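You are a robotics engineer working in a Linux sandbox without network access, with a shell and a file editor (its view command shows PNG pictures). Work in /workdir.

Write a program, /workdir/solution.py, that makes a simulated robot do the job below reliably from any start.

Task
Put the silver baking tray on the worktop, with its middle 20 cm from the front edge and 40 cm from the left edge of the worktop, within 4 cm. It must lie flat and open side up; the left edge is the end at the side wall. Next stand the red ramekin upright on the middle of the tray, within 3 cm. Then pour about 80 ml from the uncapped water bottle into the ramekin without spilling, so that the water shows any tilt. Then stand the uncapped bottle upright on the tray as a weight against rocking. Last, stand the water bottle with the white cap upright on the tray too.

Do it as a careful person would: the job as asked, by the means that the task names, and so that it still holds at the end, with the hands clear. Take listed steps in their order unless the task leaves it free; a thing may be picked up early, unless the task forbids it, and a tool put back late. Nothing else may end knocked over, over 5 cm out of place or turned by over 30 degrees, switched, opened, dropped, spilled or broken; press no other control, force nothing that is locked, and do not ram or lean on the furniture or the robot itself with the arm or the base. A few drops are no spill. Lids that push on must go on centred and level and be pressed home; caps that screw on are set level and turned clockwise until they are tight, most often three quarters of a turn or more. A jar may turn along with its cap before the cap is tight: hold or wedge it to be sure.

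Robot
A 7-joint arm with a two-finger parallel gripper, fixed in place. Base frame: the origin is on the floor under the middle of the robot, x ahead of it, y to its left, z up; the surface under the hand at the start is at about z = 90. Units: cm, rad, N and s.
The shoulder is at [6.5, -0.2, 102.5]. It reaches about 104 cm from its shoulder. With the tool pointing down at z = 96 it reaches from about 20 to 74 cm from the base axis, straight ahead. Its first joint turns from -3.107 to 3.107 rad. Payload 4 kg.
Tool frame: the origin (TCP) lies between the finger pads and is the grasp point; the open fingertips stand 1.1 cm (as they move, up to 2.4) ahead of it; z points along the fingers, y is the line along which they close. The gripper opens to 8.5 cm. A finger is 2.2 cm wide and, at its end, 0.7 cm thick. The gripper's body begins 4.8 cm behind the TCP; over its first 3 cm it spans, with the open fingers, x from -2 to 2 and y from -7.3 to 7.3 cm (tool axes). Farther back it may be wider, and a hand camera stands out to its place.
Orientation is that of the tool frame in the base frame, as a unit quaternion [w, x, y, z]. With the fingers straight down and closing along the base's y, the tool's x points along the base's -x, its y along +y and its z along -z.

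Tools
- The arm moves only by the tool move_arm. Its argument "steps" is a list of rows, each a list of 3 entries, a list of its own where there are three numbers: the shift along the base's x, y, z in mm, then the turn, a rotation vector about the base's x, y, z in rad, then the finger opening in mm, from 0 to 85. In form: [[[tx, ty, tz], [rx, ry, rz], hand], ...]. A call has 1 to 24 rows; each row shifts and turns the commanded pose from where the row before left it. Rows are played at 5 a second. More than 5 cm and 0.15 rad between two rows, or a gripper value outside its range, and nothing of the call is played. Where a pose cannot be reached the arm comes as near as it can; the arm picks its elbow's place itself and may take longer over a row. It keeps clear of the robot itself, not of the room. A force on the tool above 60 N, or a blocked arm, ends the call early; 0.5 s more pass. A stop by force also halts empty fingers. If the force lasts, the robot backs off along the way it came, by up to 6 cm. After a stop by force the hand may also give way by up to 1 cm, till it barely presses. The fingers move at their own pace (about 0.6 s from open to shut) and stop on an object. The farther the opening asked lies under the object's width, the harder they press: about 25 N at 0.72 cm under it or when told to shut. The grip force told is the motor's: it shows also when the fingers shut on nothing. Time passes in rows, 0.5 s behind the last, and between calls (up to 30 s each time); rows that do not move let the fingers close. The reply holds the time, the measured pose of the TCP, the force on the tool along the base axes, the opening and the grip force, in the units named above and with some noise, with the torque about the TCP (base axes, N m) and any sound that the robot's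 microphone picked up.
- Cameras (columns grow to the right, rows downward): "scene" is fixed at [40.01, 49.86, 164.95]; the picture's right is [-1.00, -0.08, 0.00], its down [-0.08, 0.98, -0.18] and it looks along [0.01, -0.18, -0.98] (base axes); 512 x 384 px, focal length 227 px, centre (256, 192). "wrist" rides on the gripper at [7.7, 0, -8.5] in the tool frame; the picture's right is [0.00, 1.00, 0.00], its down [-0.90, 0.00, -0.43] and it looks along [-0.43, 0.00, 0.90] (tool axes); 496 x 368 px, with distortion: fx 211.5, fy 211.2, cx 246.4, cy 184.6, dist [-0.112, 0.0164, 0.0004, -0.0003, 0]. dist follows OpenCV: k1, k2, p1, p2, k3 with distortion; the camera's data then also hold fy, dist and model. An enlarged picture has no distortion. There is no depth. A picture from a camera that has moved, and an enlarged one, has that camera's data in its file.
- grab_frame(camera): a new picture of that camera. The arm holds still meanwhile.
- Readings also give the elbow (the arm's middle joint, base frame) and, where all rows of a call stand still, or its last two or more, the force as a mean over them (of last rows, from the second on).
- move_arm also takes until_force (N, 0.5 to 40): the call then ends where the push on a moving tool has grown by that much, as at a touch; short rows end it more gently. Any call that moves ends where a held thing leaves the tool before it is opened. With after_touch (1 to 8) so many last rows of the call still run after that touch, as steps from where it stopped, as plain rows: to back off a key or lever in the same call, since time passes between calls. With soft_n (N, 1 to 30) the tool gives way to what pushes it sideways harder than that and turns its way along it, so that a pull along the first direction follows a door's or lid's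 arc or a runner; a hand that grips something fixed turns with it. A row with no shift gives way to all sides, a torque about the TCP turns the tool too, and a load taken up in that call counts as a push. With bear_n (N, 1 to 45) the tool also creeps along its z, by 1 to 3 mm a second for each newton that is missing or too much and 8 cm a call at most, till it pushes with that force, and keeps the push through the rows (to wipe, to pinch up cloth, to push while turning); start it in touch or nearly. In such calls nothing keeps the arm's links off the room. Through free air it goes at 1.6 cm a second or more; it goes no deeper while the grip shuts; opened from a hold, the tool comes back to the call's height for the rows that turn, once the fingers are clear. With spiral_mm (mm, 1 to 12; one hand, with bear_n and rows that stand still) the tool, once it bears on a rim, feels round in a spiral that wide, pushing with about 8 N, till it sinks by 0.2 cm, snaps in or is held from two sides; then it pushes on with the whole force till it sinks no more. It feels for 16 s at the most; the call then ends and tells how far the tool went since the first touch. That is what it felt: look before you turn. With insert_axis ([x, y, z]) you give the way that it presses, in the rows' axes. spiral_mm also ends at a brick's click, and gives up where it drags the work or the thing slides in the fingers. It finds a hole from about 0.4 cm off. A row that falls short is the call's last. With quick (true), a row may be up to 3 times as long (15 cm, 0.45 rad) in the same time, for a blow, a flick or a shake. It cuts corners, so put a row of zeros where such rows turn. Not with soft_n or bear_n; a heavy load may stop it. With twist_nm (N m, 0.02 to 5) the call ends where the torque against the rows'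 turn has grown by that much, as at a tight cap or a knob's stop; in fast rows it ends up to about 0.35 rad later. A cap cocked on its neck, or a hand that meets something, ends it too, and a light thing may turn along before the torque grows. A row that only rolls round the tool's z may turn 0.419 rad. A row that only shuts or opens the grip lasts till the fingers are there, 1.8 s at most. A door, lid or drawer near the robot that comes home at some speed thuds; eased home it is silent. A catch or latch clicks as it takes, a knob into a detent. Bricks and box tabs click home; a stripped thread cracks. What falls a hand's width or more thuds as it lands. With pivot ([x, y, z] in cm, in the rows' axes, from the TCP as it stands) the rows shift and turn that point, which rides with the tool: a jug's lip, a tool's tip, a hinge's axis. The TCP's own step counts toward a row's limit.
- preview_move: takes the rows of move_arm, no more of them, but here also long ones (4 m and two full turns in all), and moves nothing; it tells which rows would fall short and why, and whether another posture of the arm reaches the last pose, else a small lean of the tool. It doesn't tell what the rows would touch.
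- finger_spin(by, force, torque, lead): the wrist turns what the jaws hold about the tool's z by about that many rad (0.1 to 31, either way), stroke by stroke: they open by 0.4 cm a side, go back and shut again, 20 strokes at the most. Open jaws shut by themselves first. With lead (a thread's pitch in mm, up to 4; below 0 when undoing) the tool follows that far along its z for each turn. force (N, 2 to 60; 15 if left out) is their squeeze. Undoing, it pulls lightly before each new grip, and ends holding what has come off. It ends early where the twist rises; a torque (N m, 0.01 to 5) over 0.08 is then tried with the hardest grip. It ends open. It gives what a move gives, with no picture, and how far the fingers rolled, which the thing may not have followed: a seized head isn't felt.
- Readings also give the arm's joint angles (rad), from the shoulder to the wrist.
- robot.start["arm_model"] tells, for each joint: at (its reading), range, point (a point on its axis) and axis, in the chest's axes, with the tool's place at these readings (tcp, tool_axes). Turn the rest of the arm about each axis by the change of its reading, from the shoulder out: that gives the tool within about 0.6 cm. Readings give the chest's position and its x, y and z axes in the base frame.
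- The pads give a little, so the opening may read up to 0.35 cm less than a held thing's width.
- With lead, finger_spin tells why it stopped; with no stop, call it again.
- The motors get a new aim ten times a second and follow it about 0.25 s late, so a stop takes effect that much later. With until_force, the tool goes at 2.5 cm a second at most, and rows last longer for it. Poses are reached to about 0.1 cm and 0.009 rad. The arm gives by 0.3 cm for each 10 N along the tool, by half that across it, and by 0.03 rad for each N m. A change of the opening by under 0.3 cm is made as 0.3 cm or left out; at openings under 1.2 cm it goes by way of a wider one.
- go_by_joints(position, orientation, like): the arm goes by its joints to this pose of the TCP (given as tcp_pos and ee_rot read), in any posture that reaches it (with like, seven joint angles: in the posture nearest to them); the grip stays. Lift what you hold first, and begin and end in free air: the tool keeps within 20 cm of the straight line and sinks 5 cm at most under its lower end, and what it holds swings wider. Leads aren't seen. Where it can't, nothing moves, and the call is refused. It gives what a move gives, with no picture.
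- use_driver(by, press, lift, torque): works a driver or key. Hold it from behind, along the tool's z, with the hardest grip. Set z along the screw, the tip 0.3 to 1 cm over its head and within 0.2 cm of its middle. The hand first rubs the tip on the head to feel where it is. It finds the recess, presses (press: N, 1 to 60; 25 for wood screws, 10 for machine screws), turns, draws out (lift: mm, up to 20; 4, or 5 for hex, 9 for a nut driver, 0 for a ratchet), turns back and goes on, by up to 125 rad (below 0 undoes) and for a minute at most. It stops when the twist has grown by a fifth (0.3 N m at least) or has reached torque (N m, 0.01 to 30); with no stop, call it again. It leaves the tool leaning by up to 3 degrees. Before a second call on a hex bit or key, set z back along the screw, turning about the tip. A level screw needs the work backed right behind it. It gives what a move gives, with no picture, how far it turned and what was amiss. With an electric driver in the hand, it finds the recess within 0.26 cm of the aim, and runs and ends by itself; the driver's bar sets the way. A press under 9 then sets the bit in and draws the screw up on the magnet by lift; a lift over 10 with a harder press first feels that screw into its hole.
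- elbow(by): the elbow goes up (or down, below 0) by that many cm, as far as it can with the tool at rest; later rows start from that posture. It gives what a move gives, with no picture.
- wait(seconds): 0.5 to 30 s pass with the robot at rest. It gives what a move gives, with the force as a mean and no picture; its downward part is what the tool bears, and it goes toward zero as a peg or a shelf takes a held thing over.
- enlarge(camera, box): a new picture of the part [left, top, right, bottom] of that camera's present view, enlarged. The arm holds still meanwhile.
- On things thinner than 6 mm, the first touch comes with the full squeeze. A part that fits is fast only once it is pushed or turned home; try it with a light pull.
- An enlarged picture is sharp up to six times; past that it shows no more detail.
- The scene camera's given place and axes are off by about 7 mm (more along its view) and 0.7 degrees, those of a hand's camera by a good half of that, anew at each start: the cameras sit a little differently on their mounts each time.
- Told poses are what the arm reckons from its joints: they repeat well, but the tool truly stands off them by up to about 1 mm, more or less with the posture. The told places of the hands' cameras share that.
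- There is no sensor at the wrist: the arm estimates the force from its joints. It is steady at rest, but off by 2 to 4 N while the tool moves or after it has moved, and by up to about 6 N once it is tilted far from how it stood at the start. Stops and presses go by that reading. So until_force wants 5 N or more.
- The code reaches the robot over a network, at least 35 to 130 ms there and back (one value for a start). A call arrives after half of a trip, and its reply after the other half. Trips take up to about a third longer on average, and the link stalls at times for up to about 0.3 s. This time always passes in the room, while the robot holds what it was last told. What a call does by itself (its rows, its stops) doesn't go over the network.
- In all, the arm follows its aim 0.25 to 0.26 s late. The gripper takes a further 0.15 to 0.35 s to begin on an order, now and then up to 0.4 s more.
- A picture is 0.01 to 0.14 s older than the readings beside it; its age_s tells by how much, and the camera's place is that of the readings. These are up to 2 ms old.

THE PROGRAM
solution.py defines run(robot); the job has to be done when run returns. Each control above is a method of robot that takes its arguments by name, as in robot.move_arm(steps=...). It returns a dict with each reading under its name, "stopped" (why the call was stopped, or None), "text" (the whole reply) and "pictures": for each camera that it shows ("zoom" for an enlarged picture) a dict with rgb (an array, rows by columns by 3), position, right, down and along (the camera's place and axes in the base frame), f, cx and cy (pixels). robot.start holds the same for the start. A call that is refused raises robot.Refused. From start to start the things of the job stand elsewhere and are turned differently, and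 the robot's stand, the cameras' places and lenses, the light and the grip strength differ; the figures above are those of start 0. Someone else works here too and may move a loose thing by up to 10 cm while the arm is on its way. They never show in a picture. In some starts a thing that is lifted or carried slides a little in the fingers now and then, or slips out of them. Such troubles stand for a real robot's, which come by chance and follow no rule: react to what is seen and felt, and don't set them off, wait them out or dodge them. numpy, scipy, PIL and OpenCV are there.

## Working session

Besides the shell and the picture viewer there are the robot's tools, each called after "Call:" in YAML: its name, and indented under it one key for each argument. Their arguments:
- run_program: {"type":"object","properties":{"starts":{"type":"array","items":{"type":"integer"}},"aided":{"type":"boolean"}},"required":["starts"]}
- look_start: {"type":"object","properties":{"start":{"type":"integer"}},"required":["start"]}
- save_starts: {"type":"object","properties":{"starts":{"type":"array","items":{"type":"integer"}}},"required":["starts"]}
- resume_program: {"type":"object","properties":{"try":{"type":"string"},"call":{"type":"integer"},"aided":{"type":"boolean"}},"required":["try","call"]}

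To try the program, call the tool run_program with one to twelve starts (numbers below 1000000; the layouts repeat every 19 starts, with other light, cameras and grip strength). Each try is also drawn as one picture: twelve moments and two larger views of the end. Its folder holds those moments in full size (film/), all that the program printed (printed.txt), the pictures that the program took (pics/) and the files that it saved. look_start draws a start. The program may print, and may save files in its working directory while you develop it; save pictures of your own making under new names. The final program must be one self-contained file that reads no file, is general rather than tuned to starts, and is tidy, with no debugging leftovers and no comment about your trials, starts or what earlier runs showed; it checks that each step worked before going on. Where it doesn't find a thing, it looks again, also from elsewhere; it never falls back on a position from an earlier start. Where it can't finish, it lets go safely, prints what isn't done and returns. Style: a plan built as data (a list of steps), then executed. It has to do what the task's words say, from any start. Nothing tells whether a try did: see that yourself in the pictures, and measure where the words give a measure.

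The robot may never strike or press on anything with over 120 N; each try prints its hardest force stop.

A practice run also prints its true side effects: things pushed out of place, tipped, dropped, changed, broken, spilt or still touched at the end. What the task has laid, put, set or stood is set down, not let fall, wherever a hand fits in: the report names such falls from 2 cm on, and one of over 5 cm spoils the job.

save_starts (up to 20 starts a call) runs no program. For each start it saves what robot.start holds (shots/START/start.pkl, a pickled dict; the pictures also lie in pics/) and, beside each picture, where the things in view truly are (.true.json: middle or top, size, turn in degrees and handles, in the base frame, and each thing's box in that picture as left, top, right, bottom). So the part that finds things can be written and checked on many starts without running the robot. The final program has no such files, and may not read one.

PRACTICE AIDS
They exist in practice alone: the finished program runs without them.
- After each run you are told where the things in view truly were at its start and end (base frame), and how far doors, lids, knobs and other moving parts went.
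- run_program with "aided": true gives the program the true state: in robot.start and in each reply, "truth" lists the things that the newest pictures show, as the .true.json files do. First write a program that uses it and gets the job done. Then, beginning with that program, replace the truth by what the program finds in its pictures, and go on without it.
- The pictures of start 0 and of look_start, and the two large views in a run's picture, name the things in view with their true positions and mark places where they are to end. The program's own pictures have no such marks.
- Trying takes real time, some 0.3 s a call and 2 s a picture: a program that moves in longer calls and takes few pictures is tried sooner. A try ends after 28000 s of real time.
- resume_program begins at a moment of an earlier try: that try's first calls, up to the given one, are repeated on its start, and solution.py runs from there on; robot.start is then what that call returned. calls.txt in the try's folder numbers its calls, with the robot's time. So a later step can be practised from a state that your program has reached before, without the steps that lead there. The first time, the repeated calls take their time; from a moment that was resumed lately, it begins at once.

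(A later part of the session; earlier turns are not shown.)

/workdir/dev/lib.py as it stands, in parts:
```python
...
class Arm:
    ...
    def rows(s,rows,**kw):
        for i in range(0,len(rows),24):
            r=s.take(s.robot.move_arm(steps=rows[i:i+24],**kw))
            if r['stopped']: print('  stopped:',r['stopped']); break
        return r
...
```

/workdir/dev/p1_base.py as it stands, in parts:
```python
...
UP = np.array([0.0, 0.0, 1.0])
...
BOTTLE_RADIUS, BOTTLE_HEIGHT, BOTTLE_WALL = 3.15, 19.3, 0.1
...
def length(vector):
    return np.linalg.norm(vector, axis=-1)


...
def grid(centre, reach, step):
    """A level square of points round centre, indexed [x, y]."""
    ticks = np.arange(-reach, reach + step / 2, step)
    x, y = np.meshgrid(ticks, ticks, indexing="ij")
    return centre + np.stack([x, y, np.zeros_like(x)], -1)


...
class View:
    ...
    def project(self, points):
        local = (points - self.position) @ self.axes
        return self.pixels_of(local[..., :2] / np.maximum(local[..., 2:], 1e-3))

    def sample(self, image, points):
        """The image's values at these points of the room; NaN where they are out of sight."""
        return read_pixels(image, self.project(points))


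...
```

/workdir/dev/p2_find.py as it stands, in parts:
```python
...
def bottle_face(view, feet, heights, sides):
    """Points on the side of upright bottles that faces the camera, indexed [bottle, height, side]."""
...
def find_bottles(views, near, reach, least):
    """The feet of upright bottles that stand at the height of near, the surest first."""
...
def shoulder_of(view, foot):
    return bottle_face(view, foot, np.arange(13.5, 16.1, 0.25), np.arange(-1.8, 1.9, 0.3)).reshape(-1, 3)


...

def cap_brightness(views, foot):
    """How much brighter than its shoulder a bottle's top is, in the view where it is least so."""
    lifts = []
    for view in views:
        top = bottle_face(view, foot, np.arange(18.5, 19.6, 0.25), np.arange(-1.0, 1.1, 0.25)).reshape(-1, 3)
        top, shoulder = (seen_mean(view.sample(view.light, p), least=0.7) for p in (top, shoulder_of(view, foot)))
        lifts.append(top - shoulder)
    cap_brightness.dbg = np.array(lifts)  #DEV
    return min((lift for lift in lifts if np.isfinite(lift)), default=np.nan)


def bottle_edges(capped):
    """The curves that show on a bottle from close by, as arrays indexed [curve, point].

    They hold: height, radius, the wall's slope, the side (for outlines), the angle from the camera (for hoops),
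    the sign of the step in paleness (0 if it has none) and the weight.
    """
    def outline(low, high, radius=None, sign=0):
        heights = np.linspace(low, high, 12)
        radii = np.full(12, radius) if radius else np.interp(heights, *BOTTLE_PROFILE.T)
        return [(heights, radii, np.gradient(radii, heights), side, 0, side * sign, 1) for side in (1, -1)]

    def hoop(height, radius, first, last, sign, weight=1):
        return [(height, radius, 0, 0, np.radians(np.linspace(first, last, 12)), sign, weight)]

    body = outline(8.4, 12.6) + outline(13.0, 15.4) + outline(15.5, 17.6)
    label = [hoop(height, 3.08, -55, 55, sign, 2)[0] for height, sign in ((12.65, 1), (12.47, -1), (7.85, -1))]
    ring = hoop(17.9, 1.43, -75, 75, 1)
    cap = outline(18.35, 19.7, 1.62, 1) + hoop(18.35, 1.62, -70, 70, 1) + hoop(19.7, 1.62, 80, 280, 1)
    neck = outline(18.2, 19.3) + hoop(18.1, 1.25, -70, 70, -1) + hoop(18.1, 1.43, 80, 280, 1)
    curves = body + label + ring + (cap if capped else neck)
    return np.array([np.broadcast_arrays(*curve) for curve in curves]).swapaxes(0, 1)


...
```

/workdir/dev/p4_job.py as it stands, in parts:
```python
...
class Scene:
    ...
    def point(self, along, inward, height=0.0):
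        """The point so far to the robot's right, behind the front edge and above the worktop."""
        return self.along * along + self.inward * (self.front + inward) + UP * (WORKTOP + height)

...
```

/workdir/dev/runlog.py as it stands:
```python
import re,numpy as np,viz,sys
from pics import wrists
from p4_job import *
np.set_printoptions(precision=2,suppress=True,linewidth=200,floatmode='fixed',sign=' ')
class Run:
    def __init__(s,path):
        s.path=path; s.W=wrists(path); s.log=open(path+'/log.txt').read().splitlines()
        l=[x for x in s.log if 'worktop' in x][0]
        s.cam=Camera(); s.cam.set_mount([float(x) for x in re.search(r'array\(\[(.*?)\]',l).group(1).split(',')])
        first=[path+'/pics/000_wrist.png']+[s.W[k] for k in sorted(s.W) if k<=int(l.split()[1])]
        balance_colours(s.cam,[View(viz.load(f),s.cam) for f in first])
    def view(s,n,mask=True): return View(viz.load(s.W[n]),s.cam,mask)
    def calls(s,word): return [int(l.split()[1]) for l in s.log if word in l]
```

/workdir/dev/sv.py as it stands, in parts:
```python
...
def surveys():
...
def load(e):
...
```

```bash
cd /workdir; sed -n 330,765p dev/p4_job.py
```

```text
        arm.grip(OPEN if arm.opening > HALF_OPEN else HALF_OPEN)
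        try:
            arm.follow(way[0], speed=7)
            arm.opening = OPEN
            arm.follow(*way[1:])
        except Trouble as trouble:
            print("Leaving straight upward:", trouble)
            arm.opening = OPEN
            arm.play([Pose(flat(arm.pose.position) + UP * SAFE_HEIGHT, arm.pose.axes)], 7, 10)

    # ---- gripping by a wall from above: tray and ramekin

    def hover(self, grip, height):
        self.way_out = self.from_above(grip)
        self.arm.opening = HALF_OPEN
        self.arm.follow(grip.moved(UP * height), speed=12)

    def pinch(self, grip, thickness):
        """Come down astride a thin wall and shut the fingers on it."""
        self.hover(grip, 4.5)
        if self.arm.play([grip], 2.5, 10.0, until_force=10):
            raise Trouble("the fingers met something on their way down")
        gap, _ = self.arm.grip(0)
        LOG('  pinch', gap)  #DEV
        if not thickness[0] < gap < thickness[1]:
            raise Trouble("the fingers did not shut on the wall")

    def slide_tray(self):
        """Pinch the front rim and slide the tray to its place: held there, it cannot be lifted flat."""
        scene, arm = self.scene, self.arm

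        def rim_pose(middle, azimuth, offset):
            grip = middle + offset * heading(azimuth) - (TRAY_WIDTH / 2 - 0.5) * heading(azimuth + 90) + UP * 3.0
            return Pose(grip, tool_axes(azimuth + 180, 90))

        def options():
            square, shift = azimuth_of(scene.along), scene.tray_goal - scene.tray
            riding = [name for name, foot in scene.feet.items() if scene.within_rim(foot) > 2.0]
            for offset in (0, -4, 4, -8):
                grip = rim_pose(scene.tray, scene.tray_azimuth, offset)
                reach = [grip, *self.from_above(grip)], hand_spheres(HALF_OPEN), scene.obstacles()
                rim = grip.to_local(scene.tray + UP + tray_outline(scene.tray_azimuth, -0.3))
                spheres = np.vstack([np.c_[rim, np.full(len(rim), 0.5)], hand_spheres(0)])
                for first in (scene.along * (shift @ scene.along), shift / 2, scene.inward * (shift @ scene.inward)):
                    way = [grip, *(rim_pose(scene.tray + part, square, offset) for part in (first, shift))]
                    yield way, reach, (way, spheres, scene.obstacles(*riding))

        arm.travel(self.perch(rim_pose(scene.tray, scene.tray_azimuth, 0)))
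        seen = find_tray([self.look()], scene.tray, 3)
        if seen is None or length(seen[0] - scene.tray) > 2.0:
            raise Trouble("the tray is no longer where it was")
        LOG('  confirm tray', seen[0] - scene.tray, find_tray.dbg)  #DEV
        scene.set_tray(*seen)
        grip, *way = self.easiest(options(), "slide the tray")
        self.hover(grip, 9)
        self.pinch(grip, (0.5, 1.8))
        try:
            arm.follow(*(pose.moved(UP * 0.3) for pose in (grip, *way)), way[-1], speed=7, spin=12)
        finally:
            self.way_out = self.from_above(arm.pose)
        self.withdraw()

    def take_ramekin(self):
        scene = self.scene

        def wall_pose(azimuth, side):
            axes = tool_axes(azimuth, 90)
            return Pose(scene.feet[RAMEKIN] + side * (RAMEKIN_RADIUS - 0.3) * axes[:, 1] + UP * 3.8, axes)

        def options():
            for swing in (90, 60, 120, 30, 0, -30, -60, -90):
                for side in (-1, 1):
                    choice = azimuth_of(scene.inward) + swing, side
                    grip = wall_pose(*choice)
                    yield choice, ([grip, *self.from_above(grip)], hand_spheres(HALF_OPEN), scene.obstacles(RAMEKIN))

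        azimuth, side = self.easiest(options(), "grip the ramekin")
        self.arm.travel(self.perch(wall_pose(azimuth, side)))
        for height in (9, 4.5):
            scene.confirm(RAMEKIN, self.look())
            self.hover(wall_pose(azimuth, side), height)
        scene.confirm(RAMEKIN, self.look())
        self.pinch(wall_pose(azimuth, side), (0.4, 1.4))
        scene.confirm(RAMEKIN, self.look())
        self.lift(RAMEKIN, azimuth, None)

    # ---- gripping from the side: bottles

    def take_bottle(self, name):
        """Come up to a bottle in short steps, looking after each whether it still stands there."""
        scene, arm = self.scene, self.arm
        lens = tool_axes(0.0, BOTTLE_GRIP_PITCH) @ self.tool_from_lens.to_local(self.camera.shift)
        short = np.clip(6.5 + lens[0], 0.0, 0.8)    # from 6.5 cm on, the camera has a fair view of the label

        def before_grip(azimuth, distance):
            return Pose(scene.feet[name] + UP * BOTTLE_GRIP_HEIGHT - (short + distance) * heading(azimuth),
                        tool_axes(azimuth, BOTTLE_GRIP_PITCH))

        def options():
            for choice in side_azimuths(scene.feet[name]):
                grip = before_grip(choice, 0)
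                yield choice, ([grip, *self.from_the_side(grip)], hand_spheres(OPEN), scene.obstacles(name))

        azimuth = self.easiest(options(), f"grip the {name}")
        arm.travel(self.from_the_side(before_grip(azimuth, 0))[-1])
        scene.confirm(name, self.look())
        self.way_out = self.from_the_side(before_grip(azimuth, 0))[-2:]
        arm.follow(self.way_out[0], speed=12)
        for distance in (9.0, 6.0, 4.0):
            scene.confirm(name, self.look())
            arm.follow(before_grip(azimuth, distance), speed=8)
        for distance in (2.0, 0.0):
            self.pin_bottle(name)
            arm.follow(before_grip(azimuth, distance), speed=6)
        self.pin_bottle(name)
        self.squeeze_bottle()
        self.lift(name, azimuth, self.pin_bottle(name))

    def pin_bottle(self, name):
        """The foot and axis that a bottle shows which stands close before the fingers or between them."""
        sight = self.look_at_bottle(name)
        seen = sight.place(sight.tool.to_local(self.scene.feet[name]), UP @ sight.tool.axes)
        LOG('  pin %.2f' % sight.dbg, None if seen is None else sight.tool.to_room(seen[0]) - self.scene.feet[name]); self.sight = sight  #DEV
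        if seen is None:
            raise Trouble(f"the {name} is no longer before the fingers")
        return seen

    def squeeze_bottle(self):
        """Find the opening that holds the bottle firmly and does not crush it."""
        opening = 57.0
        for _ in range(TRIES):
            gap, force = self.arm.grip(opening)
            LOG('  grip', round(opening, 1), gap, force)  #DEV
            if not 5.4 < gap < 6.6:
                break
            if abs(force - BOTTLE_GRIP_FORCE) < 3:
                return
            self.arm.grip(opening + 5)      # the fingers make no small steps
            opening += (force - BOTTLE_GRIP_FORCE) / 3.8
        raise Trouble("the fingers got no firm hold of the bottle")

    def check_hold(self):
        """See how the bottle sits in the fingers now, and allow for it from here on; returns the sight."""
        load = self.load
        sight = self.look_at_bottle(load.name)
        slip = sight.slip(*load.seen, load.slip)
        if slip is None or not self.arm.holds_something:
            LOG('! lost %.2f' % sight.dbg); HELD(self, sight)  #DEV
            raise HoldLost(f"the {load.name} is not where it should be in the fingers")
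        LOG('! slip' if (abs(slip - load.slip) > [.3, .3, 1, 2, 1]).any() else '  hold', '%.2f' % sight.dbg, slip[[0, 1, 3]])  #DEV
        load.slip = slip
        HELD(self, sight)  #DEV
        return sight

    # ---- carrying

    def take(self, name):
        if self.load is not None:
            return
        if name == RAMEKIN:
            self.take_ramekin()
        else:
            self.take_bottle(name)

    def lift(self, name, azimuth, seen):
        foot, tool = self.scene.feet[name], self.arm.pose
        centred = [1, 1, 1] if name == RAMEKIN else [1, 0, 1]
        self.load = Load(name, (tool.to_local(foot) * centred, UP @ tool.axes), seen, [(foot + UP * LIFT, azimuth)])
        if seen: HELD(self, self.sight, True)  #DEV
        self.carry_to(*self.load.way[0])
        if self.load.has_slid_far:
            raise Trouble(f"the {name} slid in the fingers as it was lifted")

    def carry_options(self, foot, azimuth, *then):
        """Ways to bring the load's foot over this place, straight or round by one side, with sweeps to follow."""
        load, (start, start_azimuth) = self.load, self.load.way[-1]
        end = flat(foot) + UP * (WORKTOP + LIFT)
        spheres = np.vstack([hand_spheres(self.arm.opening), load.spheres])
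        sideways = heading(azimuth_of(end - start) + 90)
        for detour in (0, 5, -5, 10, -10, 15, -15):
            way = [((start + end) / 2 + detour * sideways, (start_azimuth + azimuth) / 2), (end, azimuth)]
            poses = [load.pose(*place) for place in load.way[-1:] + way]
            yield way, (poses, spheres, self.scene.obstacles(load.name)), *then

    def carry_to(self, foot, azimuth):
        """Take the load there. A bottle goes in short legs, and is raised again where it has slid down."""
        load, arm = self.load, self.arm
        if load.name == RAMEKIN:
            arm.follow(load.pose(foot, azimuth), speed=8, spin=20)
            return
        for _ in range(20):
            here, aim = arm.pose.to_room(load.foot), load.pose(foot, azimuth)
            if length(foot - here) < 0.7 and length(turn_between(aim.axes, arm.pose.axes)) < 0.04:
                return
            facing = azimuth_of(arm.pose.axes[:, 2])
            part = 0.0 if here[2] < foot[2] - 1.0 else 1 / np.ceil(length(foot - here) / 9 + 1e-6)
            leg = flat(here + part * (foot - here)) + UP * foot[2]
            arm.follow(load.pose(leg, facing + part * ((azimuth - facing + 180) % 360 - 180)), speed=8, spin=20)
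            try:
                self.check_hold()
            except HoldLost:
                arm.follow(arm.pose.moved(UP * 2.0), speed=5)   # a bottle that drags sits askew in the fingers
                self.check_hold()
        raise HoldLost(f"the {load.name} keeps sliding in the fingers")

    def carry(self, way):
        for place in way:
            self.carry_to(*place)
            self.load.way.append(place)

    def set_down(self):
        """Lower the load straight down till it stands, and take the hand away."""
        load, arm = self.load, self.arm
        foot = self.scene.grounded(arm.pose.to_room(load.foot))
        down = arm.pose.moved(foot - arm.pose.to_room(load.foot))
        for force in (6, 8, 10):
            before = arm.pose.position[2]
            touched = arm.feel(down.moved(-UP * 1.5), force)
            if not touched or arm.pose.position[2] < down.position[2] + 0.5 or before - arm.pose.position[2] < 0.4:
                break
        LOG('  set down', force, arm.pose.position - down.position, arm.reading['contact_force'])  #DEV
        self.scene.feet[load.name] = foot
        self.way_out = self.way_out_from(load.name, arm.pose)
        self.withdraw()

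    def bring(self, name, spots):
        """Stand a thing on the first of these spots that can be reached with ease."""
        self.take(name)
        load, hand = self.load, hand_spheres(HALF_OPEN if name == RAMEKIN else OPEN)

        def options():
            for spot in spots:
                for azimuth in [load.way[-1][1]] if name == RAMEKIN else side_azimuths(spot):
                    down = load.pose(spot, azimuth)
                    leave = [down, *self.way_out_from(name, down)], hand, self.scene.obstacles(name)
                    yield from self.carry_options(spot, azimuth, leave)

        self.carry(self.easiest(options(), f"set down the {name}"))
        self.set_down()

    def set_aside(self, name):
        self.bring(name, self.scene.spots_aside(name))

    def let_go(self, trouble):
        """Take the load back the way it came or, if it is not held well, stand it down close by."""
        load, arm = self.load, self.arm
        if load is None:
            self.withdraw()
        elif not arm.holds_something:
            self.way_out = self.way_out_from(load.name, arm.pose)
            self.withdraw()
        elif isinstance(trouble, HoldLost):
            here = arm.pose.to_room(load.foot)
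            arm.play([arm.pose.moved(self.scene.standing_room(load.name, here) - here)], 5, 10)
            self.set_down()
        else:
            try:
                self.carry(load.way[::-1])
            except Trouble as more_trouble:
                self.let_go(HoldLost(more_trouble))
            else:
                self.set_down()

    # ---- pouring

    def pouring_pose(self, azimuth, tilt):
        """The lip comes over the ramekin as the bottle tilts, as low as the bottle's side allows."""
        ramekin, ahead, t = self.scene.feet[RAMEKIN], heading(azimuth), np.radians(tilt)
        axis, under = ahead * np.sin(t) + UP * np.cos(t), ahead * np.cos(t) - UP * np.sin(t)
        side = SLICE_HEIGHTS[:, None] * axis + (SLICE_RADII[:, None] + 0.2) * under
        foot = -(np.interp(tilt, [0, 55], [10.0, 0.7]) + side[-1] @ ahead)
        over_tray = WORKTOP + np.interp(tilt, [0, 40], [LIFT, TRAY_HEIGHT + 0.6])
        over_ramekin = ramekin[2] + RAMEKIN_HEIGHT + 0.8
        floor = np.interp(foot + side @ ahead + RAMEKIN_RADIUS, [-2.5, -0.7], [over_tray, over_ramekin])
        return self.load.pose(flat(ramekin) + foot * ahead + UP * (floor - side[:, 2]).max(), azimuth, tilt)

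    def present_tilt(self, azimuth):
        axis = self.arm.pose.axes @ self.load.axis
        return np.degrees(np.arctan2(axis @ heading(azimuth), axis[2]))

    def tilt_to(self, azimuth, end, rate):
        """Tilt the bottle at this rate (degrees/s)."""
        start = self.present_tilt(azimuth)
        tilts = np.linspace(start, end, int(abs(end - start) / rate * ROWS_A_SECOND) + 2)[1:]
        self.arm.follow(*(self.pouring_pose(azimuth, tilt) for tilt in tilts), speed=12, spin=35)

    def gauge(self):
        """The ml in the bottle, which is held upright."""
        self.arm.wait(1.5)
        sight = self.check_hold()
        foot, axis = displace(*self.load.seen, self.load.slip)
        level = water_level(sight.view, sight.tool.to_room(foot), sight.tool.axes @ axis)
        LOG('  level %.2f' % level, '%.0f ml' % volume_at(level), '%.0f/%.0f' % (1e4 * water_level.dbg[1].max(), 1e4 * water_level.dbg[1][abs(water_level.dbg[0] - level) > .4].max()))  #DEV
        return volume_at(level)

    def aim_at_ramekin(self, azimuth):
        """Tilt halfway, from where the ramekin shows through the bottle, and see that it stands there."""
        self.tilt_to(azimuth, 45, 20)
        seen = find_far_rim(self.check_hold().view, self.scene.feet[RAMEKIN])
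        LOG('  ramekin', None if seen is None else seen - self.scene.feet[RAMEKIN], '%.2f' % find_far_rim.dbg)  #DEV
        if seen is None:
            raise Trouble("the ramekin is not under the bottle's mouth")
        self.scene.feet[RAMEKIN] = seen

    def pour_in_steps(self, azimuth):
        """Keep a thin stream running till the waterline or the tilt says enough; returns the two."""
        water = self.water
        limit = water.tilt_for(WATER_ML + 15)
        waterline, steepest = water.poured, 0.0
        self.tilt_to(azimuth, water.tilt_for(water.poured) - 5, 10)
        for _ in range(60):
            self.check_hold()
            tilt = self.present_tilt(azimuth)
            steepest = max(steepest, tilt)
            seen = ramekin_water(self.look_past_the_mouth(), self.scene.feet[RAMEKIN])
            LOG('  tilt %.1f model %.0f' % (tilt, water.full - kept_at(tilt)), 'water', seen and round(seen), np.array(ramekin_water.dbg[:3]))  #DEV
            if seen is not None:
                waterline = max(seen - water.waterline_error, water.poured)
            if waterline > WATER_ML - 4.5 or tilt > limit:
                break
            reached = water.tilt_for(waterline)
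            step = np.clip((water.tilt_for(WATER_ML) - reached) / 5, 0.25, 1.0)
            self.tilt_to(azimuth, max(tilt + step, reached - 5), 5)
        return steepest, waterline

    def pour_once(self, azimuth):
        if self.load.has_slid_far:
            raise Trouble("the bottle has slid too far to pour from it")
        try:
            self.aim_at_ramekin(azimuth)
            tilt, waterline = self.pour_in_steps(azimuth)
        finally:
            self.tilt_to(azimuth, min(self.present_tilt(azimuth), 55), 15)
            self.arm.wait(1)
            self.tilt_to(azimuth, 0, 20)
        self.water.reckon(tilt, waterline, self.gauge())

    def pour(self):
        scene = self.scene
        self.take(UNCAPPED)
        left = self.gauge()
        self.water = self.water or Water(left)

        def options():
            for azimuth in side_azimuths(scene.feet[RAMEKIN], 52):
                poses = [self.pouring_pose(azimuth, tilt) for tilt in range(0, 90, 12)]
                tilting = poses, hand_spheres(self.arm.opening), scene.obstacles(UNCAPPED, RAMEKIN)
                yield from self.carry_options(poses[0].to_room(self.load.foot), azimuth, tilting)

        way = self.easiest(options(), "pour")
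        self.carry(way)
        for _ in range(TRIES):
            self.pour_once(way[-1][1])
            if enough_water(self):
                return
        raise Trouble("too little water came out")


# ---------------------------------------------------------------- the plan

def tray_in_place(job):
    return length(job.scene.tray - job.scene.tray_goal) < 2.5


def ramekin_in_place(job):
    return length(flat(job.scene.feet[RAMEKIN] - job.scene.tray)) < 2.0


def enough_water(job):
    return job.water is not None and job.water.poured > WATER_ML - 9


def stand_on_tray(name, *spots):
    """The spots are given along and across the tray from its middle, the best one first."""
    return lambda job: job.bring(name, [job.scene.tray_point(*spot) for spot in spots])


def stands_on_tray(name):
    return lambda job: job.load is None and job.scene.within_rim(job.scene.feet[name]) > 4.0


@dataclass
class Step:
    words: str
    do: callable
    done: callable


PLAN = [
    Step("put the tray in its place", Job.slide_tray, tray_in_place),
    Step("stand the ramekin on the middle of the tray", stand_on_tray(RAMEKIN, (0, 0)), ramekin_in_place),
    Step(f"pour {WATER_ML:.0f} ml into the ramekin", Job.pour, enough_water),
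    Step("stand the uncapped bottle on the tray",
         stand_on_tray(UNCAPPED, (11.5, 6), (-11.5, -5), (-11.5, 5), (11.5, -6)), stands_on_tray(UNCAPPED)),
    Step("stand the capped bottle on the tray",
         stand_on_tray(CAPPED, (12, -6), (-11.5, -5), (11.5, 6), (-11.5, 5)), stands_on_tray(CAPPED)),
]


def attempt(job, words, do):
    """Do one thing. After trouble, get the hand free again and return the trouble."""
    LOG(words)  #DEV
    try:
        do(job)
    except Trouble as trouble:
        print(f"Could not yet {words}: {trouble}")
        LOG('  trouble:', trouble)  #DEV
        job.let_go(trouble)
        return trouble
    return None


def run(robot):
    """Do the first step that is not done, look again, and so on till all of them hold."""
    robot = SPY(robot)  #DEV
    job, undone, tries = Job(robot), PLAN, {step.words: 0 for step in PLAN}
    try:
        job.leave_start()
        job.find_worktop()
        while True:
            if job.load is None:
                job.survey()
            undone = [step for step in PLAN if not step.done(job)]
            if not undone or tries[undone[0].words] == TRIES:
                break
            tries[undone[0].words] += 1
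            trouble = attempt(job, undone[0].words, undone[0].do)
            if isinstance(trouble, Blocked) and trouble.by and job.scene.within_rim(job.scene.feet[trouble.by]) < 4.0:
                attempt(job, f"set the {trouble.by} aside", lambda _: job.set_aside(trouble.by))
    except Trouble as trouble:
        print("Giving up:", trouble)
    if job.load is not None:
        job.let_go(None)
    FINAL(job)  #DEV
    for step in undone:
        print("Not done:", step.words)
```

```bash
cd /workdir; cat dev/sv.py; echo ------; cat dev/s6.py; echo ------; cat dev/s4.py; echo -----; cat dev/devlog.py; echo ----; cat dev/build.py; echo ----; cat dev/plan_sim.py; echo; cat dev/showlog.py
```

```text
# dataset of survey view pairs with reference places
from runlog import *
import glob,pickle,os
def surveys():
    out=[]
    for path in sorted(glob.glob('/workdir/runs/0[2-9]*_start*')):
        tag=path.split('/')[-1]
        if not os.path.exists(path+'/log.txt') or tag[:3] in('020','021','022','023','026','027') or tag in('025_start59','025_start60','025_start68'): continue
        L=open(path+'/log.txt').read().splitlines(); last=None
        for l in L:
            w=l.split()
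            if w[2]=='survey' and w[3]=='2':
                a=np.array([[float(x) for x in g.split()] for g in re.findall(r'\[(.*?)\]',l)[:4]])
                if last is None or abs(a-last).max()>1: out.append(('run',path,int(w[1]),a))
                last=a
    import data
    for s,D in data.sets():
        b=data.true(D,'water bottle'); out.append(('set',s,0,np.array([data.true(D,'baking tray')[0][:2],data.true(D,'ramekin')[0][:2],b[0][:2],b[1][:2]])))
    return out
_R={}
def load(e):
    kind,path,n,a=e; sc=Scene()
    if kind=='run':
        if path not in _R: _R.clear(); _R[path]=Run(path)
        r=_R[path]; ks=sorted(k for k in r.W if k<=n)[-2:]; V=[r.view(k) for k in ks]
        l=[x for x in r.log if 'worktop' in x][0]; c=np.array([float(x) for x in re.search(r'\[(.*?)\]',l).group(1).split()]); sc.set_front_edge(heading(45.),c@heading(45.)); tag='%s:%d'%(path[-11:],n)
    else:
        import data,cal
        D=dict(data.sets())[path]; cm=cal.cam(path,D); V=[View(D[k]['pic'],cm) for k in('over','b1')]; sc.set_front_edge(heading(45.),data.corner(D)@heading(45.)); tag='set%d'%path
    return tag,sc,V,a
------
from sv import *
import warnings,p2_find; warnings.simplefilter('ignore')
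from multiprocessing import Pool
def one(e):
    tag,sc,V,a=load(e); m=sc.locate(V); mid=sc.point(10,15)
    if m: return tag,m,None
    err=[length(p[:2]-q) for p,q in zip([sc.tray,*sc.feet.values()],a)]; rs=find_ramekin.dbg; bs=list(find_bottles.dbg)+[0]
    caps=[cap_brightness(V,sc.feet[k]) for k in(UNCAPPED,CAPPED)]
    sh=max(np.nan_to_num(seen_mean(v.sample(v.red+v.yellow,shoulder_of(v,sc.feet[k])))) for v in V for k in(UNCAPPED,CAPPED))
    for v in V:
        P=v.project(sc.feet[RAMEKIN]+np.vstack([5.5*heading(np.arange(0,360,20.))+UP*h for h in(-3,5)])).astype(np.int32)
        cv2.fillConvexPoly(v.ratios,cv2.convexHull(P),(0.,0.))
    find_ramekin.dbg=0; find_ramekin(V,mid,55)
    return tag,None,err+[rs,find_ramekin.dbg,bs[1],bs[2],*caps,sh]
if __name__=='__main__':
    R=Pool(2).map(one,surveys(),4); print([r[:2] for r in R if r[1]]); R=[r for r in R if not r[1]]; A=np.array([r[2] for r in R])
    for n,c in zip('etray eram eopen ecap ram ramfalse b2 b3 open cap shoulder'.split(),A.T): print(n,np.percentile(c,[0,2,50,98,100]),R[c.argmin()][0],R[c.argmax()][0])
------
from sv import *
import warnings,p2_find; warnings.simplefilter('ignore')
p2_find.POW,p2_find.UNSEEN=2,.5
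want=sys.argv[1:]; ims=[]
for e in surveys():
    tag='%s:%d'%(e[1][-11:],e[2]) if e[0]=='run' else 'set%d'%e[1]
    if tag not in want: continue
    tag,sc,V,a=load(e); F=find_bottles(V,sc.point(10,15),55,least=.33); print(tag,a[2:],np.array(F)[:,:2],np.array(find_bottles.dbg))
    for v in V:
        hue=cv2.GaussianBlur(label_hue(v),(0,0),.6)
        L=np.nan_to_num(v.light,nan=2); r=np.nan_to_num(v.ratios); g=L-(r[...,0]-r[...,1])/3; im=np.exp(np.dstack([g-r[...,1],g,g+r[...,0]])).clip(0,255).astype(np.uint8).copy()
        for f in F: cv2.circle(im,tuple(v.project(f+UP*10.5).astype(int).tolist()),3,(0,0,255),-1)
        sc_=[label_match(v,hue,np.r_[b,90.2],.2) for b in a[2:]]; cv2.putText(im,tag+' '+' '.join('%.2f'%x for x in sc_),(5,20),0,.6,(0,0,255),2); ims.append(im[:260,100:])
        cv2.putText(im,tag+' '+' '.join('%.2f'%x for x in sc_),(105,250),0,.6,(0,255,255),2)
h=min(i.shape[0] for i in ims); w=min(i.shape[1] for i in ims); ims=[i[:h,:w] for i in ims]
while len(ims)%4: ims.append(ims[0]*0)
cv2.imwrite('/tmp/a.png',np.vstack([np.hstack(ims[i:i+4]) for i in range(0,len(ims),4)]))
-----
import numpy as np
np.set_printoptions(precision=2,suppress=True,linewidth=200)
_S={}
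def LOG(*a):
    s=' '.join(str(x) for x in a); sp=_S.get('spy')
    open('log.txt','a').write('%5.0f %3d %s\n'%(sp.t if sp else 0,sp.n if sp else 0,s))
    if s.startswith(('!','poured')): print(s[:110])
class SPY:
    """practice only: logs what the truth aid says about things that moved"""
    def __init__(self,robot):
        self._r=robot; self.t=0; self.n=0; self.truth=None; self.known=[]; self.gripping=False; _S['spy']=self; self.last=robot.start; self.see(robot.start,True)
    def __getattr__(self,k):
        f=getattr(self._r,k)
        if k in('start','Refused') or not callable(f): return f
        def g(**kw):
            r=f(**kw); self.n+=1; self.t=r.get('t',self.t)
            if 'tcp_pos' in r: self.last=r
            if r.get('stopped') and 'as was asked' not in r['stopped']: LOG('! stopped',k,r['stopped'])
            if k=='grab_frame': self.see(r); self.pic=r['pictures'].get('wrist')
            return r
        return g
    def see(self,r,first=False):
        if not r.get('truth'): return
        self.truth=r['truth']; tcp=np.array(self.last['tcp_pos'])
        for t in r['truth']:
            if 'centre' not in t: continue
            c=np.array(t['centre']); same=[k for k in self.known if k[0]==t['name']]
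            k=min(same,key=lambda k:np.linalg.norm(k[1]-c),default=None)
            d=99 if k is None else np.linalg.norm(k[1]-c)
            if k is None or (t['name'] in('water bottle','bottle cap') and len(same)<2 and d>6): self.known.append([t['name'],c]); continue
            if d>.5:
                held=self.last['grasp_force']>3 and np.linalg.norm(c-tcp)<14
                if not held and t['name']!='bottle cap': LOG('  true move',t['name'],k[1],'->',c,'tilt',t.get('tilt'),'tcp',tcp)
                k[1]=c
def HELD(job,sight,first=False):
    sp=_S['spy']
    if not sp.truth: return
    b=min((t for t in sp.truth if t['name']=='water bottle'),key=lambda t:np.linalg.norm(np.array(t['centre'])-sight.tool.position))
    import pickle
    pickle.dump(dict(n=sp.n,first=first,pic=sp.pic,truth=b,tool=(sight.tool.position,sight.tool.axes),cam=(job.camera.error,job.camera.cast),name=job.load.name.split()[0],foot=job.load.foot,slip=job.load.slip,seen=job.load.seen),open('held.pkl','ab'))
    ld=job.load; ax=sight.tool.axes@ld.axis
    F=np.array([ld.axis,np.cross([0,1,0],ld.axis),[0,1,0]])
    LOG('      true-est',F@(sight.tool.to_local(np.array(b['centre']))-ld.foot-9.65*ld.axis),'tilt',b['tilt'],'est %.1f'%np.degrees(np.arccos(min(ax[2],1))),'grip h %.1f'%(-ld.foot@ld.axis))
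def _zoom(job,cam,pic,P,half):
    import lib; return lib.zoom_at(job.robot,cam,pic,P,half)
def FINAL(job):
    if 'ramekin' in job.scene.feet and job.load is None:
        from p3_arm import Pose,tool_axes,heading,UP
        r=job.scene.feet['ramekin']; job.arm.travel(Pose(r-12*heading(75.)+UP*28,tool_axes(75,42)))
        p=job.robot.grab_frame(camera='wrist')['pictures']['wrist']; _zoom(job,'wrist',p,r+[0,0,3],9)
----
import sys,re
dev=len(sys.argv)<2 or sys.argv[1]!='final'
out=''
for f in('p1_base','p2_find','p3_arm','p4_job'):
    t=open(f'/workdir/dev/{f}.py').read()
    t=re.sub(r'^from p\d_\w+ import \*  #DEV\n','',t)
    out+=t
if dev: out=out.replace('from devlog import',"import sys; sys.path.insert(0,'/workdir/dev')\nfrom devlog import")
else: out=''.join(l for l in out.splitlines(True) if not l.rstrip().endswith('#DEV'))
open('/workdir/solution.py','w').write(out); print(len(out.splitlines()),'lines')
----
# offline check of the planner (no physics): true places, perfect moves
import sys,os,pickle; sys.path.insert(0,'/workdir/dev')
import devlog; LOGS=[]; devlog.LOG=lambda *a: LOGS.append(' '.join(map(str,a))); devlog.HELD=lambda *a:0
import p1_base
if 'PITCH' in os.environ: p1_base.BOTTLE_GRIP_PITCH=float(os.environ['PITCH'])
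import p4_job; from p4_job import *
from data import *
class FakeRobot:
    class Refused(Exception): pass
    def __init__(s,start): s.start=start
class FakeArm(Arm):
    worst=9
    def travel(s,pose):
        m=s.posture(pose)[1]
        if m<0: raise Trouble('no way')
        s.pose=pose
    def play(s,poses,speed,spin,**k):
        for p in (poses[len(poses)//2],poses[-1]):
            m=s.posture(p)[1]
            if m<s.worst: s.worst=m; s.worst_at=sys._getframe(2).f_code.co_name
        s.pose=poses[-1]
    def feel(s,pose,force): s.pose=pose.moved(UP*1.5); return True
    def grip(s,o): s.opening=o; return (1.0,25) if o==0 else (6.0,18)
    def wait(s,t): pass
class FakeJob(Job):
    def look(s): return None
    def check_hold(s,*a,**k): return None
    def gauge(s): return 400
    def pour_once(s,az):
        for b in(45,82,0): s.tilt_to(az,b,30)
        s.water.poured=80
    def survey(s): pass
    def pin_bottle(s,n): pass
FakeArm.holds_something=True
Scene.confirm=lambda *a,**k: True
p4_job.find_tray=lambda v,near,reach:(near,JOB.scene.tray_azimuth); p4_job.find_tray.dbg=0
def setup(s,D,rng=None):
    global JOB
    j=JOB=FakeJob(FakeRobot(D['start'])); j.arm.__class__=FakeArm; sc=j.scene; c=corner(D)
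    sc.set_front_edge(V,c@V); sc.left=c@U
    sc.set_tray(flat(true(D,'baking tray')[0])+UP*90,-45.)
    b=true(D,'water bottle'); sc.feet={'ramekin':flat(true(D,'ramekin')[0])+UP*90,UNCAPPED:flat(b[0])+UP*90,CAPPED:flat(b[1])+UP*90}
    import cal; cm=cal.cam(s,D); sc.views=[View(D[k]['pic'],cm) for k in('over','b1')]
    return j
def go(j,before=None):
    n=0; notes=[]
    while n<14:
        un=[st for st in PLAN if not st.done(j)]
        if not un: return 'ok %d %s'%(n,notes)
        n+=1
        if before: before(j,PLAN.index(un[0]))
        tr=attempt(j,un[0].words,un[0].do)
        if tr is None and un[0] is PLAN[0]: j.scene.set_tray(j.scene.tray_goal,-45.)
        if tr: notes.append('%s/%s'%(tr,getattr(tr,'by',0)))
        if isinstance(tr,Blocked) and tr.by and j.scene.within_rim(j.scene.feet[tr.by])<4:
            t2=attempt(j,'aside',lambda _:j.set_aside(tr.by)); notes.append('aside: %s'%t2)
    return 'FAIL %s'%notes[:3]
p4_job.print=lambda *a:0
if __name__=='__main__':
    for s,D in sets():
        LOGS.clear(); j=setup(s,D); r=go(j)
        print(s,r,'margin %.2f'%j.arm.worst,j.arm.worst_at,' '.join(l.split()[-1] for l in LOGS if 'chose' in l))

import sys,re,os
"""compact log: joins hold/slip lines with their true-est line"""
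L=open(sys.argv[1]+'/log.txt').read().splitlines(); lo=int(sys.argv[2]) if len(sys.argv)>2 else 0; hi=int(sys.argv[3]) if len(sys.argv)>3 else 10**6
out=[]
for l in L:
    n=int(l.split()[1])
    if not lo<=n<=hi or 'confirm' in l or 'chose' in l or (' pin ' in l and 'None' not in l and 'ALL' not in os.environ): continue
    l=re.sub(r'\s+',' ',l).replace('[ ','[').replace(' ]',']')
    if 'true-est' in l and ' hold ' not in out[-1] and 'slip' not in out[-1] and 'lost' not in out[-1]: continue
    if 'true-est' in l: out[-1]+=' |'+l.split('true-est')[1].replace('grip h','h')
    else: out.append(l)
print('\n'.join(l for l in out if 'ALL' in os.environ or not (' hold ' in l or ' grip ' in l or ' pinch ' in l or ' set down' in l or 'true move' in l and l.count('tilt 0'))))
```

```bash
cd /workdir/dev; cat > s7.py <<'E'
from sv import *
import warnings,p2_find; warnings.simplefilter('ignore')
want=sys.argv[1:]; rows=[]
for e in surveys():
    tag='%s:%d'%(e[1][-11:],e[2]) if e[0]=='run' else 'set%d'%e[1]
    if tag not in want: continue
    tag,sc,V,a=load(e); F=find_bottles(V,sc.point(10,15),55,least=.36); ims=[]
    for b in a[2:]:
      f=min(F,key=lambda f:length(f[:2]-b)); cap_brightness(V,f); print(tag,f[:2]-b,cap_brightness.dbg)
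      for v in V:
        L=np.nan_to_num(v.light,nan=2); r=np.nan_to_num(v.ratios); g=L-(r[...,0]-r[...,1])/3; im=np.exp(np.dstack([g-r[...,1],g,g+r[...,0]])).clip(0,255).astype(np.uint8).copy()
        c=v.project(f+UP*15); S=4; h=36
        M=np.array([[S,0,S*(h-c[0])],[0,S,S*(h-c[1])]]); z=cv2.warpAffine(im,M,(2*h*S,2*h*S),flags=cv2.INTER_CUBIC)
        top = bottle_face(v, f, np.arange(18.5, 19.6, 0.25), np.arange(-1.0, 1.1, 0.25)).reshape(-1, 3)
        for P,col in((top,(0,0,255)),(shoulder_of(v,f),(255,0,0))):
            for p in v.project(P)[::3]: cv2.circle(z,tuple(((p-c+h)*S).astype(int).tolist()),0,col,-1)
        ims.append(z)
    rows.append(np.hstack(ims))
cv2.imwrite('/tmp/a.png',np.vstack(rows))
E
python3 s7.py 030_start72:24 030_start72:163 set38 set54
```

```text
030_start72:24 [ 0.01  0.02] [ 0.11  0.07]
030_start72:24 [ 0.02  0.02] [ 0.20  0.44]
030_start72:163 [-0.00  0.13] [-0.02 -0.02]
030_start72:163 [ 0.01  0.03] [ 0.17  0.46]
set38 [ 0.15 -0.00] [ 0.17  0.22]
set38 [-0.09  0.11] [ 0.28  0.44]
set54 [-0.19 -0.10] [ 0.17  0.17]
set54 [ 0.04 -0.18] [ 0.17  0.48]
```

View /tmp/a.png

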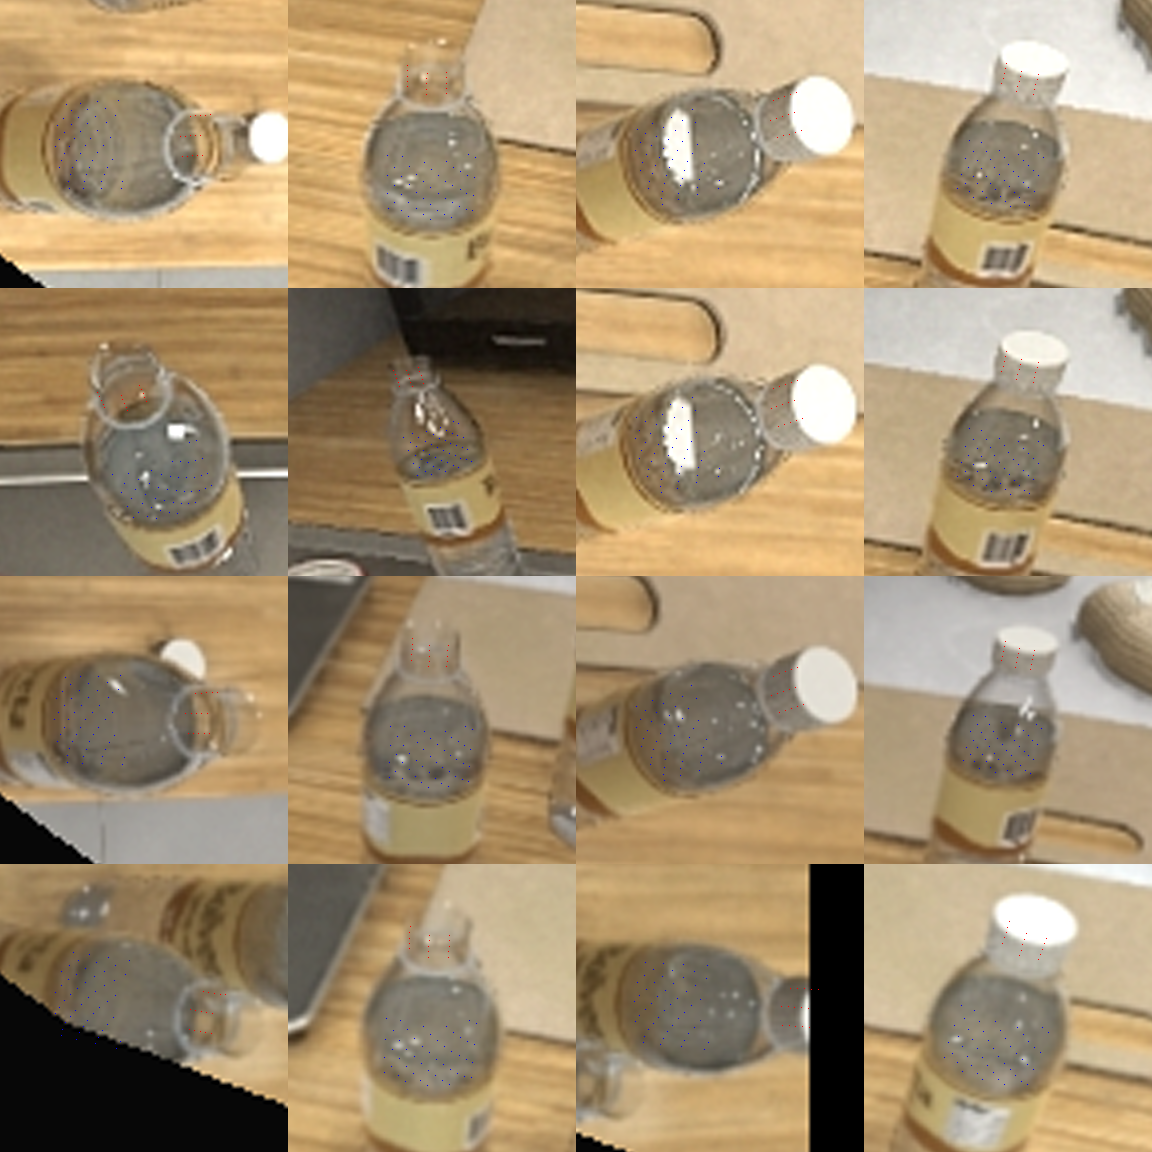

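```bash
cd /workdir/dev; python3 - <<'E'
import re
t=open('p2_find.py').read()
a=t.index('def cap_brightness'); b=t.index('def bottle_edges')
t=t[:a]+'''def cap_whiteness(views, foot):
    """How much whiter than its shoulder a bottle's top is, in the view where it is least so."""
    top = grid(foot + UP * (BOTTLE_HEIGHT + 0.35), 0.75, 0.25).reshape(-1, 3)
    lifts = []
    for view in views:
        blue = view.light - (view.red + 2 * view.yellow) / 3
        on_top, on_shoulder = (view.sample(blue, points) for points in (top, shoulder_of(view, foot)))
        lifts.append(np.median(on_top) - np.percentile(on_shoulder, 35))
    cap_whiteness.dbg = np.array(lifts)  #DEV
    return min((lift for lift in lifts if np.isfinite(lift)), default=np.nan)


'''+t[b:]
open('p2_find.py','w').write(t)
for f in('p4_job.py','s6.py','s7.py'):
    t=open(f).read().replace('cap_brightness','cap_whiteness'); open(f,'w').write(t)
E
time python3 s6.py
```

```text
[]
etray [ 0.00  0.00  0.01  0.62  0.82] 028_start60:123 set43
eram [ 0.00  0.00  0.01  0.23  0.30] 030_start67:11 set52
eopen [ 0.00  0.01  0.09  0.32  0.39] 029_start59:25 set46
ecap [ 0.00  0.00  0.05  1.14  1.72] 029_start59:25 030_start70:188
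ram [ 0.22  0.24  0.34  0.42  0.44] 024_start58:43 set49
ramfalse [ 0.11  0.11  0.15  0.20  0.21] 030_start70:11 030_start68:25
b2 [ 0.42  0.46  0.63  0.73  0.76] set40 028_start60:123
b3 [ 0.00  0.00  0.00  0.40  0.42] 024_start58:11 030_start67:11
open [-1.17 -1.10 -0.12  0.29  0.30] 025_start67:112 set54
cap [ 0.36  0.64  0.86  0.94  0.95] 030_start72:203 set46
shoulder [ 0.21  0.23  0.28  0.34  0.35] set40 028_start60:123
real	0m36.595s
user	1m4.494s
sys	0m7.433s
```

```bash
cd /workdir/dev; sed -i 's/top = bottle_face.*/top = grid(f + UP * (BOTTLE_HEIGHT + 0.35), 0.75, 0.25).reshape(-1, 3)/' s7.py; python3 s7.py 030_start72:203 030_start70:188 set40; grep -n "survey" ../runs/030_start70/log.txt ../runs/030_start72/log.txt | tail -12
```

```text
030_start70:188 [-0.03  0.20] [-0.01 -0.15]
030_start70:188 [ 0.45 -1.66] [ 0.65  0.86]
030_start72:203 [ 0.02  0.16] [-0.02 -0.19]
030_start72:203 [ 0.09 -0.16] [ 0.60  0.86]
set40 [ 0.15  0.06] [  nan -0.01]
set40 [ 0.26  0.10] [ 0.91  0.82]
../runs/030_start70/log.txt:2:   34  11 survey 2 tray [36.73 51.01] -46.1 [33.28 26.23] [46.49 20.45] [60.93 12.7 ] [0.66 0.56] 0.31
../runs/030_start70/log.txt:8:   69  24 survey 2 tray [20.62 52.76] -45.4 [33.2  26.18] [46.49 20.41] [60.93 12.66] [0.65 0.55] 0.29
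../runs/030_start70/log.txt:17:  111  42 survey 2 tray [20.62 52.74] -45.4 [20.67 52.99] [46.5  20.42] [60.94 12.64] [0.64 0.56] 0.26
../runs/030_start70/log.txt:117:  202 148 survey 2 tray [20.64 52.78] -45.4 [20.65 53.04] [32.97 49.21] [60.96 12.64] [0.65 0.66] 0.25
../runs/030_start70/log.txt:148:  258 188 survey 2 tray [20.65 52.77] -45.4 [20.73 52.92] [32.98 49.18] [24.56 41.98] [0.65 0.51] 0.23
../runs/030_start72/log.txt:2:   34  11 survey 2 tray [44.46 49.78] -44.8 [34.21 20.87] [47.63  7.85] [62.68  8.74] [0.65 0.63] 0.37
../runs/030_start72/log.txt:8:   71  24 survey 2 tray [23.86 49.41] -44.9 [34.23 20.91] [47.65  7.88] [62.71  8.75] [0.65 0.63] 0.38
../runs/030_start72/log.txt:16:  104  38 survey 2 tray [23.84 49.39] -44.9 [39.  15.6] [47.62  7.85] [62.68  8.69] [0.65 0.63] 0.42
../runs/030_start72/log.txt:25:  146  56 survey 2 tray [23.86 49.4 ] -44.8 [23.88 49.72] [47.64  7.91] [62.7   8.74] [0.65 0.64] 0.33
../runs/030_start72/log.txt:126:  242 163 survey 2 tray [23.87 49.42] -44.7 [23.84 49.71] [36.42 45.68] [62.68  8.81] [0.64 0.63] 0.34
../runs/030_start72/log.txt:157:  299 203 survey 2 tray [23.92 49.41] -45.1 [23.89 49.59] [36.42 45.7 ] [28.11 38.24] [0.64 0.55] 0.35
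```

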